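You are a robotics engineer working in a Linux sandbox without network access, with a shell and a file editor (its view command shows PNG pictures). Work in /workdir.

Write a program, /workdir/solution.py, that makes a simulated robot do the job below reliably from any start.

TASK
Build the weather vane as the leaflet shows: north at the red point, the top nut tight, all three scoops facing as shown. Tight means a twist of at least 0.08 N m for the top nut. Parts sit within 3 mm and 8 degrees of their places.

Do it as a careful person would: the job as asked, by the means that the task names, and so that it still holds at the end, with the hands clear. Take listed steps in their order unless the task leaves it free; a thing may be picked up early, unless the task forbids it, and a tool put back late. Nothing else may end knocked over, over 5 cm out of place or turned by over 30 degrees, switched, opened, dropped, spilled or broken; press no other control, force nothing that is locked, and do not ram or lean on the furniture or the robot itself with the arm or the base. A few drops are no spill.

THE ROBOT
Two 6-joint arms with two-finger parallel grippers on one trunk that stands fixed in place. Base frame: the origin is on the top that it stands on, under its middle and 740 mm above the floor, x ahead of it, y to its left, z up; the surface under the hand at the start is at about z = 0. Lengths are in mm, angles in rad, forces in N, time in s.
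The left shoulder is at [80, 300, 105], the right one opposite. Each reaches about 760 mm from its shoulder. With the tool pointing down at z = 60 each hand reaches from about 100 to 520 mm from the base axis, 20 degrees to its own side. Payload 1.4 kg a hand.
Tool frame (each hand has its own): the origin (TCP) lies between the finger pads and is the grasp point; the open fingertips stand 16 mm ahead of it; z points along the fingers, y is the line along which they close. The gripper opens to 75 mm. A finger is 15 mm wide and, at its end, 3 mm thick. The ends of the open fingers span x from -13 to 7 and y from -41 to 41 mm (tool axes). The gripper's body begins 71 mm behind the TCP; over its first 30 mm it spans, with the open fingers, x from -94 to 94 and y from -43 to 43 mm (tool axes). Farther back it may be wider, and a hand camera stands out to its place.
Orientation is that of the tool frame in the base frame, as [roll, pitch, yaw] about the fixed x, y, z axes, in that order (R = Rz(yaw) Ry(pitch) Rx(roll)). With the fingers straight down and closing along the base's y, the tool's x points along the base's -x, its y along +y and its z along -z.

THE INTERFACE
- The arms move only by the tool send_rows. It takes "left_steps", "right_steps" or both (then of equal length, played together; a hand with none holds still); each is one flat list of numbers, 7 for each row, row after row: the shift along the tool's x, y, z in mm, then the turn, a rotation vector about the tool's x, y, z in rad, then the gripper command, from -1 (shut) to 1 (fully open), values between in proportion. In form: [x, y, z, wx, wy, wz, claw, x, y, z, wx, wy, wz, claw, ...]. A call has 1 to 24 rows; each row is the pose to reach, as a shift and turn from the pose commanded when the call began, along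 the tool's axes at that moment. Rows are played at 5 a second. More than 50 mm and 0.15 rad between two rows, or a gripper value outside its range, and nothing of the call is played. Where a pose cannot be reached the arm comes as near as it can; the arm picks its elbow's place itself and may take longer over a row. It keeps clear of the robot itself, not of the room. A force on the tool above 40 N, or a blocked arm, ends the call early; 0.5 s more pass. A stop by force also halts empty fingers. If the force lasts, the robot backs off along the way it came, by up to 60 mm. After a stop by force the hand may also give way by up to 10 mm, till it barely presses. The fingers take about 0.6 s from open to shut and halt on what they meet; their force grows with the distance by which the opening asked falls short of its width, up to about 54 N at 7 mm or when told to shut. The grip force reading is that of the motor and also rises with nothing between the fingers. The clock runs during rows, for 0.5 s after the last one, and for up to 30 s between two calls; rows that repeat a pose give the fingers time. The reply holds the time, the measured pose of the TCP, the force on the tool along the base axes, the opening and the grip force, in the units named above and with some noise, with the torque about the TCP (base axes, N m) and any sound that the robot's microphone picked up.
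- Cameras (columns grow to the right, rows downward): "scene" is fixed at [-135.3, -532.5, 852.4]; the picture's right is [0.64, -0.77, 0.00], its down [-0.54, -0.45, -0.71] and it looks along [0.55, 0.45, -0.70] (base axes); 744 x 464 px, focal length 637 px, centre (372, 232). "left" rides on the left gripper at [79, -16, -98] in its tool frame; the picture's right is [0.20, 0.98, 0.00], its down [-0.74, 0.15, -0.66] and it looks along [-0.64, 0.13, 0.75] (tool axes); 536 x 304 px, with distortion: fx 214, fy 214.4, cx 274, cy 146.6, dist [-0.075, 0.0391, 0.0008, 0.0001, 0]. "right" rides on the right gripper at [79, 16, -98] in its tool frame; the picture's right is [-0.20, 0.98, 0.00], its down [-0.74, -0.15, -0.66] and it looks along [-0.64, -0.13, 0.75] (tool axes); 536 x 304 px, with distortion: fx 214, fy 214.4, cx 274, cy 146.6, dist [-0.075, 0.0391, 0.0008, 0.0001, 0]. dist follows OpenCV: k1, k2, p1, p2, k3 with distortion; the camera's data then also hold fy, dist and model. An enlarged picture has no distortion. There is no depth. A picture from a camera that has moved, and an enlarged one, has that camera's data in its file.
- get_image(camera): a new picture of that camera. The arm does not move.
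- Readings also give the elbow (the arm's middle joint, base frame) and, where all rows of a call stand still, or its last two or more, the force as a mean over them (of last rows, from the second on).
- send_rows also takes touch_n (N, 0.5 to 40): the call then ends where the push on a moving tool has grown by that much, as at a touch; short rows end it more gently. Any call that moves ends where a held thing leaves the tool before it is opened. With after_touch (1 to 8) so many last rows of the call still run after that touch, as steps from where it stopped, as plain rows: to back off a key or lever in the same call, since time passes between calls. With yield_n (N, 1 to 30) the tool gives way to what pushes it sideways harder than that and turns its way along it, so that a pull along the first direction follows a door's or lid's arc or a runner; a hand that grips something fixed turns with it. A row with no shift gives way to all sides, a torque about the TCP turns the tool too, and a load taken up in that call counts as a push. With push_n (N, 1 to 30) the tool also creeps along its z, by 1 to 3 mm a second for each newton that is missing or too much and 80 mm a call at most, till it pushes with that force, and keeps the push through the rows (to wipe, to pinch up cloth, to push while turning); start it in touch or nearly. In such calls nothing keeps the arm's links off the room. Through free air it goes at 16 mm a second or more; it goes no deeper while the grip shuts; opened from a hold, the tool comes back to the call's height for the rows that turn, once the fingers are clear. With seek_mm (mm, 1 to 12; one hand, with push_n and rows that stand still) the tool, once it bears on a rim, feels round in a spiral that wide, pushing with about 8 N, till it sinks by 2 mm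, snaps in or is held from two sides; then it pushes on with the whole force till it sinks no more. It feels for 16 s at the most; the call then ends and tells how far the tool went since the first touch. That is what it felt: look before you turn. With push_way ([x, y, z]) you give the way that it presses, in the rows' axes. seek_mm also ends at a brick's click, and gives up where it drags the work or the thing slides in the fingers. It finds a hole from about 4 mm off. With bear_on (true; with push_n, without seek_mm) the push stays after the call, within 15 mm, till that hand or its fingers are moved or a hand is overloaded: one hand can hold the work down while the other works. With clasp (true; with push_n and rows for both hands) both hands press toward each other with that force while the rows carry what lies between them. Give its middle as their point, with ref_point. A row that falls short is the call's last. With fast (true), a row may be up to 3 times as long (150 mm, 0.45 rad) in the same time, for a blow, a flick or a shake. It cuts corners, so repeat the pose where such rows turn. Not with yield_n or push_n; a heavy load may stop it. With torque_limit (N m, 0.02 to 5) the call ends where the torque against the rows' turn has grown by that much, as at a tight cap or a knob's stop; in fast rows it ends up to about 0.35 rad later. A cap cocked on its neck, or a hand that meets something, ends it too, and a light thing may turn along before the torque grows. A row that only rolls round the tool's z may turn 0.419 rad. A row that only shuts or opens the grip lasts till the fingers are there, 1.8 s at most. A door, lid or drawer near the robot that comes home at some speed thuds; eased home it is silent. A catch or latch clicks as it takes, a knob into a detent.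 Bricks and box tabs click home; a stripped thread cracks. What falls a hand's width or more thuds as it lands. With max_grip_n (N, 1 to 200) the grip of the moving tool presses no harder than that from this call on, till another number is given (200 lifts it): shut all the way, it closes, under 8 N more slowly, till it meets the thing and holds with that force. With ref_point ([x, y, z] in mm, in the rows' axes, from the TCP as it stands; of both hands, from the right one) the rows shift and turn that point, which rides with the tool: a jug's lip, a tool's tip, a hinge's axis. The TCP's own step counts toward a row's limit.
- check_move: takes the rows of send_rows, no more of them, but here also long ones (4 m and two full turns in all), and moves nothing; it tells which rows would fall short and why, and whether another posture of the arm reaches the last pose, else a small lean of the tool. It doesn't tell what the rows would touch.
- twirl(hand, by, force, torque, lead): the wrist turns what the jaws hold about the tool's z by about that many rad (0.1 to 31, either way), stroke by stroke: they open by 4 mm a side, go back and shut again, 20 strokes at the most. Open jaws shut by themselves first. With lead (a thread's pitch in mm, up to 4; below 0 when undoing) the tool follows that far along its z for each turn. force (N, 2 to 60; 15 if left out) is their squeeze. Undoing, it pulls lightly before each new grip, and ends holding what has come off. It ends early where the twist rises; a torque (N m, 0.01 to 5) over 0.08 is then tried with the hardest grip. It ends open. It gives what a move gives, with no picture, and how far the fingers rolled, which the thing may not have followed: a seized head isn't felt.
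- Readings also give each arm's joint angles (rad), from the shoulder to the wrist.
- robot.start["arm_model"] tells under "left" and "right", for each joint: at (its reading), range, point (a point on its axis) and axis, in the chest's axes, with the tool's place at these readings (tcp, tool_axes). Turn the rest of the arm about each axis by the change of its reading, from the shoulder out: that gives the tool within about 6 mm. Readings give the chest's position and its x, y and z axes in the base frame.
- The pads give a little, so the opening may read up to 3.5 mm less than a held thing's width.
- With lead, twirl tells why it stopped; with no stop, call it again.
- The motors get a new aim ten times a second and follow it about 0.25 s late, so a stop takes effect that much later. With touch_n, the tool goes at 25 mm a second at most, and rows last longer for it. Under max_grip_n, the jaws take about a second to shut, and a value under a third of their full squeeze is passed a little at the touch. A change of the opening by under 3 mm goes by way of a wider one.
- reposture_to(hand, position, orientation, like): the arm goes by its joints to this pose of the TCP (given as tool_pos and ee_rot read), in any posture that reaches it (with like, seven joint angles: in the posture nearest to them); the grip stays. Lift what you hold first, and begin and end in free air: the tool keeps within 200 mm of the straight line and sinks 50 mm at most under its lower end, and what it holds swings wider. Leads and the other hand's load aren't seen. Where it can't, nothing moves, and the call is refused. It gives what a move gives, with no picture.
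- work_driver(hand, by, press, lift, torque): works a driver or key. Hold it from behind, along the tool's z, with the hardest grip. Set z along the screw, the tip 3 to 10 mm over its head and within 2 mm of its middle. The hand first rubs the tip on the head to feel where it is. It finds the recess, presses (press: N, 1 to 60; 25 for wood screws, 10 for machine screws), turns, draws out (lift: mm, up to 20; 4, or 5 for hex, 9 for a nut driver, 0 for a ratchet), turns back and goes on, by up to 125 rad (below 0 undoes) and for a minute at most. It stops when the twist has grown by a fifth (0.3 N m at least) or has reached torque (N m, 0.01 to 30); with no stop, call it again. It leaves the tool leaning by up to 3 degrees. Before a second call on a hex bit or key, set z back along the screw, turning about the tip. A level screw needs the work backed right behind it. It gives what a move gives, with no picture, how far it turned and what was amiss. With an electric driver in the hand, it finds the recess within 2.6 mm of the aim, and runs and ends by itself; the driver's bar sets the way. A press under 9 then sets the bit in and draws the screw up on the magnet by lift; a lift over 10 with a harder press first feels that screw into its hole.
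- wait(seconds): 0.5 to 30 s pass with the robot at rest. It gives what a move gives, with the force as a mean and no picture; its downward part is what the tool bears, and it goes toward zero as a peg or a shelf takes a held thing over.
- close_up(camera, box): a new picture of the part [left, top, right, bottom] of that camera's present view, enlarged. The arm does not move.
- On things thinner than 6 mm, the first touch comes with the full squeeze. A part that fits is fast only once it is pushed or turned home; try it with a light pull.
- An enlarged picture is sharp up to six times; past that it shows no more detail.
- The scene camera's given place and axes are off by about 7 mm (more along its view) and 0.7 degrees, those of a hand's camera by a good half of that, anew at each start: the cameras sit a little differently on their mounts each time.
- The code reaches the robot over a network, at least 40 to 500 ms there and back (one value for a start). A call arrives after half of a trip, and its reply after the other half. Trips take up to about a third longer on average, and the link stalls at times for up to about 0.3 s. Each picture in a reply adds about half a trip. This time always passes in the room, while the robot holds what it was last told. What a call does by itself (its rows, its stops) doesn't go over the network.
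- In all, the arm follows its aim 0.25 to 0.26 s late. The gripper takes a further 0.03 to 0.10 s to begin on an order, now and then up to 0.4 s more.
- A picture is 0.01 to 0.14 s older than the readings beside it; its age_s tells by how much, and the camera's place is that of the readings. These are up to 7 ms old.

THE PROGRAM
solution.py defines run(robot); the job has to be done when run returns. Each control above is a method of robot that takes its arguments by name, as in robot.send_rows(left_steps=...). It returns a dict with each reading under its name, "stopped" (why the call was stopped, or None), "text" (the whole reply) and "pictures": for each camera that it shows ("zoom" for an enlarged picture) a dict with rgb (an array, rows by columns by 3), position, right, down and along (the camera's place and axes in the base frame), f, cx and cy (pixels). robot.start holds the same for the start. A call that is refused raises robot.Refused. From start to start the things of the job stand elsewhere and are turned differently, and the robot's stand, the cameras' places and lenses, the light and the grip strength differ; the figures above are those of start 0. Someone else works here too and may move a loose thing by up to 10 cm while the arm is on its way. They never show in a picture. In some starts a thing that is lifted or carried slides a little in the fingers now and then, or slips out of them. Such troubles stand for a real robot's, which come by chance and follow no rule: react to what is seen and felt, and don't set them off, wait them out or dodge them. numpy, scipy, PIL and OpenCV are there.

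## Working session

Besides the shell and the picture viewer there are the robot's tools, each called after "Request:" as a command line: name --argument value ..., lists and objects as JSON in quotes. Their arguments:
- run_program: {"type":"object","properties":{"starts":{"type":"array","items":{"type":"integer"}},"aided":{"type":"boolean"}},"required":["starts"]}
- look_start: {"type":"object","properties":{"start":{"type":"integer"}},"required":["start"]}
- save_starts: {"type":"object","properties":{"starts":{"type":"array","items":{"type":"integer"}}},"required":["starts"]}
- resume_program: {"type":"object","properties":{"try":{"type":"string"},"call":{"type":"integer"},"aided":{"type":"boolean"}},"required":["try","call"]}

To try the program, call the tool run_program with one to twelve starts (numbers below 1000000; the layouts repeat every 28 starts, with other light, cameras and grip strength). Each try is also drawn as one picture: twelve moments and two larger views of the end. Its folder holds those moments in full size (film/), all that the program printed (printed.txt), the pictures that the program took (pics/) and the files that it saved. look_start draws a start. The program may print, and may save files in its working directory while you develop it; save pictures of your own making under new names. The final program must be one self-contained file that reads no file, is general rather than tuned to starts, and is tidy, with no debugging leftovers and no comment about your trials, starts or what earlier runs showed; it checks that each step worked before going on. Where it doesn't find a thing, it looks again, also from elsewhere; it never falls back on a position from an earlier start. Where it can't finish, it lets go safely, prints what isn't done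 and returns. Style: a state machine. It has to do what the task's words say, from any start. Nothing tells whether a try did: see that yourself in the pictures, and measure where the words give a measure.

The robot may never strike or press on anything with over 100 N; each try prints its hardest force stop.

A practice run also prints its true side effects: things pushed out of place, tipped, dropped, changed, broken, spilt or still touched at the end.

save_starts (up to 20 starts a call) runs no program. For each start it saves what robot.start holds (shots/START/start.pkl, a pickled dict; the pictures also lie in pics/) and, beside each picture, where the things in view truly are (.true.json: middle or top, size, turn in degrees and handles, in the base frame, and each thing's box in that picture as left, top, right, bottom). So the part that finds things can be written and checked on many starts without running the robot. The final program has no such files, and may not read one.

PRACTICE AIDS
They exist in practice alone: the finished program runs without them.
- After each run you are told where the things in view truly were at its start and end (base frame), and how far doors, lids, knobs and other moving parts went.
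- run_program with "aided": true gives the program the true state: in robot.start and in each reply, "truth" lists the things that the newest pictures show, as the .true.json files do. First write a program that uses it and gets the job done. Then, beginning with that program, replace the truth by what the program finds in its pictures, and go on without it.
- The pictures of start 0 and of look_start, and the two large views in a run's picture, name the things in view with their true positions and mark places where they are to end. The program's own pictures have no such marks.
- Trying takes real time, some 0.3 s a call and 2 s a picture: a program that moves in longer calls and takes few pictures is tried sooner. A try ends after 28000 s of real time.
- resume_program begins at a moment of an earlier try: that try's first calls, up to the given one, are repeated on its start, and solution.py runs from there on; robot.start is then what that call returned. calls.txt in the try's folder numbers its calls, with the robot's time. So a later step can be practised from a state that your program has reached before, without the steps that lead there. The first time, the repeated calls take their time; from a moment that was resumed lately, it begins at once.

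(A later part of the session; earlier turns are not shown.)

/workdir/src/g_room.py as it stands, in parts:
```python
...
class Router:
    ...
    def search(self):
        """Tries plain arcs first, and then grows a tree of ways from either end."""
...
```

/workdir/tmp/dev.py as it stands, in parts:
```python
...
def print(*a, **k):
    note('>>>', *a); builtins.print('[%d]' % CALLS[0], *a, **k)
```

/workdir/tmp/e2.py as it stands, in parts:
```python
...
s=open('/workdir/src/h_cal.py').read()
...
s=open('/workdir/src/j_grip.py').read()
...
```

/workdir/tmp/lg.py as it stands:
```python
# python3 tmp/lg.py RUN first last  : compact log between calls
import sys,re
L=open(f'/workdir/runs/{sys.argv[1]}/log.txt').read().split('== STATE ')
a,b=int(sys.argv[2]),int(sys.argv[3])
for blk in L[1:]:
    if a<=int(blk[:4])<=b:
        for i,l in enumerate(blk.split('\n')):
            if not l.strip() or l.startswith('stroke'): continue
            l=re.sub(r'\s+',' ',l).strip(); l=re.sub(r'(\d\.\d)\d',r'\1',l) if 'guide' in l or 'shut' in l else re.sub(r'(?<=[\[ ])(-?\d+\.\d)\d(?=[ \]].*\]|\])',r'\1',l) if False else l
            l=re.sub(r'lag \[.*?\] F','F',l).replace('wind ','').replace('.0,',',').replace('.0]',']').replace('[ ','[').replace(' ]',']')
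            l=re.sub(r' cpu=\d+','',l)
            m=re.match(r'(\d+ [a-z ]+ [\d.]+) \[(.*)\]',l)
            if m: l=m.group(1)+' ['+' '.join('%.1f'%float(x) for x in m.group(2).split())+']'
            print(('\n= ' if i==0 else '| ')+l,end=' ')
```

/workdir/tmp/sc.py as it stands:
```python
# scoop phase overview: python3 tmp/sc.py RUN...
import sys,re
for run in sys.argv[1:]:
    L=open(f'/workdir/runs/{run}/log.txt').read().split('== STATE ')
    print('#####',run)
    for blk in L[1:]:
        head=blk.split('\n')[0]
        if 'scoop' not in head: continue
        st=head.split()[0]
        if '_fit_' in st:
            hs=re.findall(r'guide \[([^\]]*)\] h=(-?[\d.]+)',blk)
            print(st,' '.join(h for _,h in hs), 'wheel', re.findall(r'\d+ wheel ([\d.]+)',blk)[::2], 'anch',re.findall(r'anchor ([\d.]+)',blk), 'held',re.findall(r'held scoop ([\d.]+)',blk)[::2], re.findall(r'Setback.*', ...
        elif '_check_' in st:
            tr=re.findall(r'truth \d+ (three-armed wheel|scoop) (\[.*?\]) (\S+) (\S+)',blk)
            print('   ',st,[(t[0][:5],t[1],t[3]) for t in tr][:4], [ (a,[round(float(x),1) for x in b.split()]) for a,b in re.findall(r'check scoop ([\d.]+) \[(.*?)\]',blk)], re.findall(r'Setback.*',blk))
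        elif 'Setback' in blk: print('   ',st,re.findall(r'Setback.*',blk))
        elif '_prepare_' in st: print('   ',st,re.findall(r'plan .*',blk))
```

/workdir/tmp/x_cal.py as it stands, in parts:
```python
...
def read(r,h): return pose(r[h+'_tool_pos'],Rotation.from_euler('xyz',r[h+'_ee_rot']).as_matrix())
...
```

```bash
cd /workdir; cat runs/023_start84/printed.txt | cut -c1-110 | head -40; python3 tmp/sc.py 023_start84 | tail -22 | cut -c1-200
```

```text
[420] Setback: the scoop is not where it was.
[461] Setback: the scoop does not sit right.
[491] Setback: the scoop does not go in.
[500] Setback: the scoop had to be laid down again.
[528] Setback: the scoop does not go in.
[534] Setback: the right arm was held up (stopped in row 24 (right hand): the held thing left the tool; the co
[536] Setback: the scoop has slipped out.
[610] Setback: the scoop does not go in.
[628] Setback: the scoop does not go in.
[643] Setback: the scoop does not go in.
[660] Setback: the scoop does not go in.
[675] Setback: the scoop does not go in.
[691] Setback: the scoop does not go in.
[699] Setback: the scoop had to be laid down again.
[718] Setback: no grip is found for the scoop.
[775] Setback: the right arm was held up (it touches something).
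[841] Setback: the scoop is not found.
[870] Setback: no grip is found for the scoop.
[874] Setback: no grip is found for the scoop.
[887] Setback: the scoop is not found.
[891] Setback: no grip is found for the scoop.
[904] Setback: no grip is found for the scoop.
[908] Setback: no grip is found for the scoop.
[922] Setback: no grip is found for the scoop.
[926] Setback: no grip is found for the scoop.
[943] Setback: the right arm was held up (it touches something).
[947] Setback: the right arm was held up (it touches something).
[951] Setback: the right arm was held up (it touches something).
[955] Setback: the right arm was held up (it touches something).
[959] Setback: the right arm was held up (it touches something).
[967] Not done: scoop, scoop, scoop.
0631_fit_scoop 21.0 18.7 -16.1 -21.0 -33.6 -4.8 wheel ['0.23', '0.23'] anch ['0.18', '0.26', '0.19', '0.28'] held ['0.39', '0.36'] ['Setback: the scoop does not go in.']
0648_fit_scoop 20.3 17.4 -17.0 -21.3 -33.7 -5.1 wheel ['0.26', '0.22'] anch ['0.18', '0.28', '0.19', '0.27'] held ['0.42', '0.40'] ['Setback: the scoop does not go in.']
0663_fit_scoop 19.6 17.5 -12.9 -20.8 -32.3 -5.5 wheel ['0.32', '0.30'] anch ['0.17', '0.27', '0.20', '0.28'] held ['0.36', '0.34'] ['Setback: the scoop does not go in.']
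0680_fit_scoop 18.9 -12.5 -19.5 -30.6 -2.7 wheel ['0.24', '0.21'] anch ['0.19', '0.28', '0.20', '0.28'] held ['0.38', '0.36'] ['Setback: the scoop does not go in.']
    0693_put_down_scoop ['Setback: the scoop had to be laid down again.']
    0718_prepare_scoop ['Setback: no grip is found for the scoop.']
    0720_locate_scoop ['Setback: the right arm was held up (it touches something).']
    0777_locate_scoop ['Setback: the scoop is not found.']
    0870_prepare_scoop ['Setback: no grip is found for the scoop.']
    0874_prepare_scoop ['Setback: no grip is found for the scoop.']
    0876_locate_scoop ['Setback: the scoop is not found.']
    0891_prepare_scoop ['Setback: no grip is found for the scoop.']
    0904_prepare_scoop ['Setback: no grip is found for the scoop.']
    0908_prepare_scoop ['Setback: no grip is found for the scoop.']
    0922_prepare_scoop ['Setback: no grip is found for the scoop.']
    0926_prepare_scoop ['Setback: no grip is found for the scoop.']
    0930_prepare_scoop ['plan scoop right cost 0.2 lean 75 turn 0.0 plan']
    0940_carry_scoop ['Setback: the right arm was held up (it touches something).']
    0944_carry_scoop ['Setback: the right arm was held up (it touches something).']
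    0948_carry_scoop ['Setback: the right arm was held up (it touches something).']
    0952_carry_scoop ['Setback: the right arm was held up (it touches something).']
    0956_carry_scoop ['Setback: the right arm was held up (it touches something).']
```

```bash
cd /workdir; python3 tmp/lg.py 023_start84 596 612 | cut -c1-900; python3 tmp/lg.py 023_start84 926 970 | cut -c1-700; grep -n "" runs/023_start84/calls.txt | sed -n '770,777p;938,950p' | cut -c1-220
```

```text
= 0597_fit_scoop t=1410 | truth 599 scoop [260, 29, 204] 154.0 1 | truth 599 scoop [261, 39, 168] 152.0 5 | 225 wheel 0.28 [0.1 0.5 0.2 -1.2 -1.5 -2.2] | 226 wheel 0.28 [0.1 0.5 0.2 -1.2 -1.5 -2.2] | 227 anchor 0.22 [1.6 1.0 1.1 -0.0 0.0 -0.0] | 228 anchor 0.31 [-2.1 1.7 -1.1 0.0 0.0 -0.0] | 229 held scoop 0.42 [2.1 -1.7 1.3 0.1 1.3 0.8] | 230 held scoop 0.42 [2.1 -1.7 1.3 0.1 1.3 0.8] | truth 602 three-armed wheel [306, 12, 147] 148.0 4 | truth 602 scoop [259, 34, 203] 153.0 3 | 231 wheel 0.27 [-0.6 -0.1 -0.0 -0.1 -0.2 0.5] | 232 wheel 0.27 [-0.6 -0.1 -0.0 -0.1 -0.2 0.5] | 233 anchor 0.27 [-1.3 -1.2 1.0 -0.0 -0.0 -0.1] | 234 anchor 0.35 [-0.5 0.1 -0.3 -0.0 -0.0 0.0] | 235 held scoop 0.38 [-1.5 1.2 0.7 0.5 -0.3 -0.6] | 236 held scoop 0.38 [-1.5 1.2 0.7 0.5 -0.3 -0.6] | [604 t1425] guide [18. 0.] h=27.6 F [-1.1 -1.6 -1.1] w 38.7 26.3 [1.2 13.5 27.4 -18.2 -2. -0.3] | [605 t1427] guide [18.
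= 0610_recover_scoop t=1440 | truth 613 scoop [256, 27, 182] 154.0 1 | truth 613 scoop [272, 54, 168] 136.0 6 | base shift 0.55 [1.52 4.58 0. 0. 0. 2.22] 

= 0926_prepare_scoop t=2280 | >>> Setback: no grip is found for the scoop. 
= 0926_recover_scoop t=2280 
= 0926_choose_scoop t=2280 | 403 wheel 0.64 [0.6 -0.2 -0.1 -0.2 -0.1 -0.4] 
= 0928_locate_scoop t=2290 | 404 lead scoop 0.51 [1.4 6.1 12.9 -77.9 -42.2 -98.1] 
= 0930_prepare_scoop t=2294 | plan scoop right cost 0.2 lean 75 turn 0.0 plan 
= 0930_take_scoop t=2294 | 405 look scoop 0.56 [0.7 -0.5 0.6 -0.0 0.2 0.5] | [939 t2313] shut F [0.1 0.0 0.1] w 38.7 25.9 
= 0940_carry_scoop t=2315 | truth 941 scoop [334, -198, 38] 150.0 75 | 406 held scoop 0.48 [0.6 -0.4 -0.1 1.4 2.0 -0.1] | >>> Setback: the right arm was held up (it touches something). 
= 0943_recover_scoop t=2324 
= 0944_carry_scoop t=2326 | truth 945 scoop [284, 65, 240] 123.0 4 | truth 945 scoop [284, 62, 168] 123.0 6 | 407 held scoop 0.48 [-0.1 -0.1 0.0 -0.0 -0.4 0.6] | >>> Setback: the right arm was held up (it touches something). 
= 0947_recover_scoop t=2332 
= 0948_carry_scoop t=2334 | 408 held scoop 0.48 [0.2 0.1 0.1 0.1 -0.1 0.0] | >>> Setback: the right arm was held up (it touches something). 
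= 0951_recover_scoop t=2340 
= 0952_carry_scoop t=2342 | truth 953 scoop [285, 68, 240] 122.0 4 | 409 held scoop 0.48 [0.0 0.0 0.1 0.0 -0.2 0.3] | >>> Setback: the right arm was held up (it touches something). 
= 0955_recover_scoop t=2348 
= 0956_carry_scoop t=2350 | 410 held scoop 0.49 [-0.1 -0.0 -0.0 0.0 0.0 -0.1] | >>> Setback: the right arm was held up (it touches something). | [962 t2367] guide [0 -1] h=-4.1 F [3.0 1.2 0.4] w 38.7 26.0 [-4.3 -1.3 0.8 -0.5 0.7 -0.1] | [963 t2369] guide [0. -0.] h=-1.9 F [-0.2 -0.3 0.4] w 38.7 26.1 [-2.3 -0.4 0.9 -0.2 0.2 0] | >>> Not done: scoop, scoop, scoop. | END {'send_rows': [649, 2567.78], 'close_up': [228, 310.76000000000016], 'get_image': [75, 89.89000000000001], 'check_move': [15, 7.9]} 373.382998934 
770:770 1841.3 s send_rows
771:771 1844.5 s send_rows
772:772 1844.9 s get_image
773:773 1845.4 s close_up
774:774 1851.8 s send_rows
775:775 1853.8 s send_rows
776:776 1858.1 s send_rows
777:777 1858.4 s close_up
938:938 2310.2 s send_rows
939:939 2312.7 s send_rows
940:940 2314.9 s send_rows
941:941 2315.2 s close_up
942:942 2321.7 s send_rows
943:943 2323.8 s send_rows
944:944 2326.0 s send_rows
945:945 2326.3 s close_up
946:946 2329.9 s send_rows
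947:947 2331.9 s send_rows
948:948 2334.1 s send_rows
949:949 2334.5 s close_up
950:950 2338.0 s send_rows
```

View /workdir/runs/023_start84/film.png

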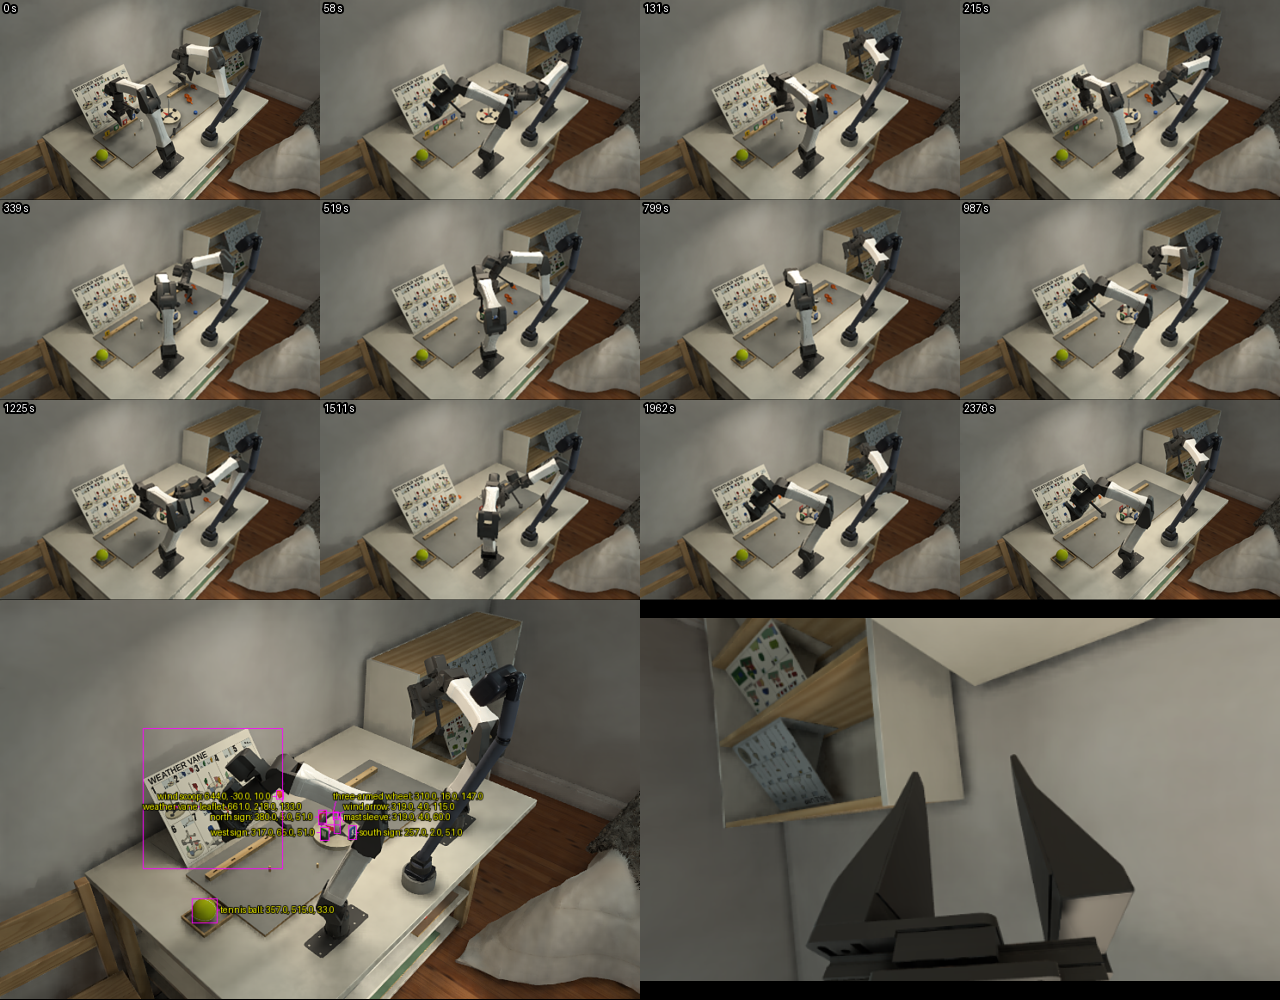

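```bash
cd /workdir; cat > tmp/t4.py <<'EOF'
import re,glob,numpy as np
for run in sorted(glob.glob('/workdir/runs/02[0-3]*')):
    try: L=open(run+'/log.txt').read().split('== STATE ')
    except: continue
    arm=None; out=[]
    for blk in L[1:]:
        m=re.search(r'plan \w+ (left|right) cost \S+ lean (\d+)',blk)
        if m: arm=m.group(1)[0]+m.group(2)
        st=blk.split()[0]
        if '_fit_' in st:
            an=[float(a) for a in re.findall(r'anchor ([\d.]+)',blk)]
            if an and min(an)<0.35 and 'scoop' not in st: out.append(f'<<{st} anchors {an}>>')
            if st.split('_')[2] in('north','south','east','west'):
                g=re.findall(r'guide \[[^\]]*\] h=(-?[\d.]+).*\[([^\]]*)\]\s*$',blk,re.M)
                if g:
                    v=[float(x) for x in g[0][1].split()]
                    hs=[float(x[0]) for x in g]; k=next((i for i,h in enumerate(hs) if h<13),-1)
                    out.append('%s %s rx%+.0f ry%+.0f h%.0f%s'%(st.split('_')[2][0].upper(),arm,v[3],v[4],hs[k],' FAIL' if 'does not go' in blk else ''))
    print(run[-12:],' | '.join(out))
EOF
python3 tmp/t4.py; cat src/h_cal.py | sed -n '/^def follow_base/,$p'; sed -n '/^def survey/,$p' src/i_find.py
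```

```text
/020_start28 S l20 rx+1 ry-0 h3 | N l10 rx+0 ry+1 h1
/020_start30 S l10 rx+1 ry+1 h0 | <<0118_fit_north anchors [0.31, 0.84, 0.8, 0.85]>> | N l10 rx+0 ry+1 h0 | W l10 rx-0 ry+0 h1 | E l10 rx+1 ry-0 h0
/020_start34 S l20 rx+1 ry+0 h0 | N l20 rx+0 ry+1 h1 | W l10 rx+0 ry+0 h-0 | E l30 rx+1 ry+1 h0
/020_start35 S l10 rx-0 ry-0 h12 FAIL | S l10 rx+0 ry+0 h3 | N l10 rx-0 ry+1 h1 | W l10 rx-0 ry-0 h3 | E l20 rx+1 ry+0 h2 | <<0277_fit_wheel anchors [0.63, 0.66, 0.0, 0.76]>>
/020_start36 S l20 rx+1 ry-0 h2 | N l20 rx+1 ry+1 h-0 | W l10 rx-0 ry+0 h1 | E l20 rx+1 ry+0 h-1
/020_start40 S l10 rx+1 ry-0 h1 | N l10 rx+1 ry+1 h1 | W l10 rx-0 ry+0 h1 | E l10 rx+1 ry+0 h0
/020_start45 S l10 rx+1 ry-0 h4 | N l10 rx-0 ry+0 h12 FAIL | N l10 rx+1 ry+1 h1 | W l10 rx-0 ry-0 h2 | E l20 rx+0 ry+0 h2
/020_start53 S l10 rx+1 ry+0 h3 | N l10 rx+0 ry+1 h0 | W l10 rx+0 ry+0 h2 | E l10 rx+1 ry+1 h1
/022_start28 <<0166_fit_west anchors [0.25, 0.87, 0.26, 0.84]>> | W l100 rx+0 ry-1 h15 FAIL | W l100 rx-0 ry-0 h11 FAIL | W l100 rx-1 ry+1 h-0
023_start109 S l10 rx+5 ry-7 h1 | N l10 rx-5 ry+7 h11 FAIL | N l10 rx+4 ry+7 h10 FAIL | N l10 rx-5 ry-6 h2 | W l20 rx-7 ry-5 h3 | E l10 rx+7 ry+5 h1
/023_start58 S l10 rx+5 ry-7 h11 FAIL | S l10 rx-5 ry-6 h2 | N l10 rx-5 ry+7 h0 | W l10 rx-7 ry-5 h2 | E l10 rx+7 ry-5 h0
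/023_start63 S l10 rx+5 ry-7 h4 | N l10 rx-5 ry+7 h1 | W l10 rx-7 ry-5 h4 | E l10 rx+7 ry+5 h2
/023_start73 S l10 rx+5 ry-7 h3 | N l10 rx-5 ry+7 h12 FAIL | N l10 rx+5 ry+7 h1 | W l10 rx-7 ry-5 h3 | E l20 rx+7 ry+5 h2
/023_start74 S l10 rx-5 ry-7 h2 | N l10 rx-5 ry+7 h11 FAIL | N l10 rx+5 ry+7 h12 FAIL | N l10 rx-5 ry-7 h1 | W l20 rx-7 ry-5 h2 | E l30 rx+7 ry+5 h1 | <<0317_fit_wheel anchors [0.47, 0.91, 0.0, 0.9]>>
/023_start84 S l20 rx-5 ry-7 h1 | N l10 rx-5 ry+7 h-0 | W l10 rx-6 ry-5 h3 | E l20 rx+7 ry-5 h-0
/023_start92 S l10 rx+5 ry-7 h-1 | N l20 rx-5 ry+7 h1 | W l10 rx-6 ry-5 h0 | E l20 rx+7 ry-5 h1
/023_start96 S l10 rx+5 ry-7 h3 | N l10 rx-5 ry+7 h0 | W l10 rx-7 ry-5 h3 | E l10 rx+7 ry-5 h0
def follow_base(room, arm):
    """Looks whether the base has been shifted, and with it all that stands on it."""
    base = room.base.pose
    points = apply(base, ring(80, DISC_TOP + 1, 12))
    eyes, _, _, distance = room.around(base[:3, 3], (270, 400), (35 * DEG, 75 * DEG))
    if room.visit(arm, points, eyes, distance / 400, margin=25):
        found = fit_base(room.screen(arm.look(points, 30), [room.base]), [base], 45)
        place = upright((*found.pose[:2, 3], BOARD_TOP), azimuth(found.pose[:3, 0]))
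        step = difference(place, base)
        note('base shift', round(found.score, 2), step * [1, 1, 1, 57, 57, 57])
        if found.score > 0.42 and (norm(step[:3]) > 3 or abs(step[5]) > 1.5 * DEG):
            for thing in [room.base] + [thing for thing in room.things if thing.fitted]:
                thing.pose = place @ inv(base) @ thing.pose
def survey(room, wanted, fallen, near=None):
    """Looks over the whole table, beginning near a place, until the wanted things are found."""
    ys = room.board.pose[1, 3] + np.linspace(30 - WIDEST, WIDEST - 30, 24)
    unseen = np.array([(x, y, 25) for x in np.linspace(NEAREST + 20, FARTHEST - 30, 10) for y in ys])
    unseen = unseen[room.gaps(unseen[:, None], np.zeros(1), room.obstacles(but=[room.board, room.racks])) > 12]
    for _ in range(12):
        if not len(unseen) or all(thing.pose is not None for thing in wanted):
            return
        close = np.linalg.norm(unseen[:, None] - unseen, axis=2) < 190
        best = close.sum(1).argmax() if near is None else np.linalg.norm(unseen - near, axis=1).argmin()
        patch, middle, near = unseen[close[best]], unseen[best], None
        arm = room.arms[int(middle[1] + room.random.uniform(-60, 60) < 0)]
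        room.send_away(room.other(arm))
        eyes, _, elevation, distance = room.around(patch.mean(0), (260, 400), (45 * DEG, 85 * DEG))
        costs = np.abs(distance - 340) / 300 + np.abs(elevation - 65 * DEG) + room.random.uniform(0, 0.3, len(eyes))
        done = np.linalg.norm(unseen - middle, axis=1) < 60
        if room.visit(arm, patch, eyes, costs, margin=22):
            view = search_picture(room, arm, fallen)
            rays = unseen - view.eye
            done |= view.sees(unseen, 25) & (np.linalg.norm(rays, axis=1) < 520) & (unit(rays)[:, 2] < -0.6)
        unseen = unseen[~done]


def inspect(room, thing):
    """Looks at a loose part from close by; if it is not there, it counts as missing."""
    centre, size = thing.centre, norm(thing.shape.half)
    points = thinned(thing.corners, 12) + 3 * Z
    for arm in sorted(room.arms, key=lambda a: norm(centre[:2] - [60, 300 * a.side])):
        eyes, _, elevation, distance = room.around(centre, (150 + size / 2, 300), (30 * DEG, 80 * DEG))
        flat = np.abs(unit(eyes - centre) @ thing.pose[:3, 0]) < 0.4
        costs = distance / 200 + np.abs(elevation - 55 * DEG) + flat * (thing.kind in (*SIGNS, 'scoop'))
        if room.visit(arm, points, eyes, costs, margin=18, subject=[thing]):
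            return follow_lead(room, arm, thing, centre, 24)
    return True
```

```bash
cd /workdir; cat > tmp/t5.py <<'EOF'
import re,glob,numpy as np
for run in sorted(glob.glob('/workdir/runs/023*')):
    L=open(run+'/log.txt').read().split('== STATE ')
    for blk in L[1:]:
        st=blk.split()[0]
        if '_fit_north' in st or ('_fit_south' in st and 'does not go' in blk):
            g=re.findall(r'guide \[([^\]]*)\] h=(-?[\d.]+).* F \[([^\]]*)\].*\[([^\]]*)\]\s*$',blk,re.M)
            k=next(i for i,x in enumerate(g) if float(x[0].split()[0])<13)
            f=lambda s,n=3:' '.join('%.1f'%float(x) for x in s.split()[:n])
            print(run[-8:],st[9:14],'hover',f(g[k-1][3],5),'| after',f(g[k][3],5),'F',f(g[k][2]),'| end',f(g[-1][3],2),'FAIL' if 'does not go' in blk else '', re.findall(r'held \w+ ([\d.]+) \[\s*(\S+)\s+(\S+)',blk)[::2])
EOF
python3 tmp/t5.py
```

```text
start109 north hover -2.0 -1.7 16.6 -4.8 6.8 | after -0.9 0.2 10.9 -0.3 0.2 F 0.3 0.2 5.5 | end -0.9 0.2 FAIL [('0.47', '-0.2', '1.55'), ('0.39', '-0.11', '-0.71')]
start109 north hover -1.9 2.7 15.2 4.8 6.9 | after -1.4 2.0 10.5 0.3 0.4 F 2.2 -1.7 7.0 | end -1.4 2.0 FAIL [('0.37', '-1.12', '-0.19'), ('0.41', '-0.08', '-0.14')]
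start109 north hover 2.0 -2.5 16.7 -5.0 -6.6 | after -2.8 2.3 1.6 0.6 1.1 F -4.2 2.8 -1.9 | end -2.0 1.1  [('0.45', '-1.14', '-0.04'), ('0.46', '0.6', '1.07')]
_start58 south hover 1.5 2.0 16.1 4.9 -6.9 | after -0.6 -0.7 11.3 0.3 -0.2 F 0.1 -0.7 8.4 | end -0.6 -0.7 FAIL [('0.44', '-0.51', '0.09'), ('0.41', '0.8', '0.4')]
_start58 north hover -1.5 -2.0 16.2 -4.7 6.7 | after 1.6 0.9 0.2 0.4 0.8 F 2.0 -1.5 1.2 | end 1.8 0.3  [('0.41', '0.64', '1.14'), ('0.49', '-0.09', '0.11')]
_start63 north hover -2.4 -1.7 15.8 -4.6 6.6 | after 1.0 -0.5 1.1 -0.1 0.6 F 3.3 -1.4 0.9 | end 0.7 -1.0  [('0.50', '0.12', '2.18'), ('0.51', '0.05', '-0.25')]
_start73 north hover -2.2 -2.5 15.9 -4.9 6.8 | after 0.0 -0.6 11.7 -0.3 -0.2 F 2.0 -0.4 6.7 | end 0.0 -0.6 FAIL [('0.42', '-0.8', '4.49'), ('0.40', '-0.85', '-0.81')]
_start73 north hover -2.2 2.1 16.2 4.5 6.8 | after -0.2 1.9 0.9 0.8 0.4 F 3.2 -1.5 1.2 | end 0.0 1.8  [('0.49', '-0.6', '-0.32'), ('0.45', '0.39', '0.86')]
_start74 north hover -2.0 -2.1 16.6 -4.9 6.8 | after -1.1 0.2 11.4 -0.4 0.2 F 2.7 -0.7 7.0 | end -1.1 0.2 FAIL [('0.53', '-0.32', '1.42'), ('0.51', '0.1', '-0.57')]
_start74 north hover -2.2 2.4 16.7 4.6 6.8 | after 2.9 -0.0 11.9 0.2 -0.8 F 2.0 -0.9 6.5 | end 2.9 -0.0 FAIL [('0.48', '-0.38', '-1.29'), ('0.48', '0.23', '1.13')]
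_start74 north hover 1.4 -2.4 15.6 -4.6 -6.6 | after -2.9 1.0 1.1 0.0 0.9 F -2.9 1.3 -1.5 | end -2.6 0.4  [('0.46', '-0.61', '0.06'), ('0.49', '-0.1', '0.24')]
_start84 north hover -2.3 -2.0 16.1 -4.7 6.7 | after -0.4 2.8 -0.5 0.8 0.8 F 1.3 -0.3 0.8 | end 0.1 2.4  [('0.51', '0.65', '2.75'), ('0.45', '-0.07', '0.22')]
_start92 north hover -2.1 -2.5 16.7 -5.0 6.6 | after -1.4 1.1 0.7 0.2 0.9 F 0.1 -0.7 2.3 | end -1.5 0.5  [('0.42', '0.2', '3.14'), ('0.45', '-0.06', '0.12')]
_start96 north hover -2.4 -1.9 15.3 -5.0 6.6 | after -1.5 0.0 0.5 0.1 1.1 F -0.1 0.3 0.6 | end -1.3 -0.5  [('0.56', '0.64', '-0.65'), ('0.56', '0.17', '0.')]
```

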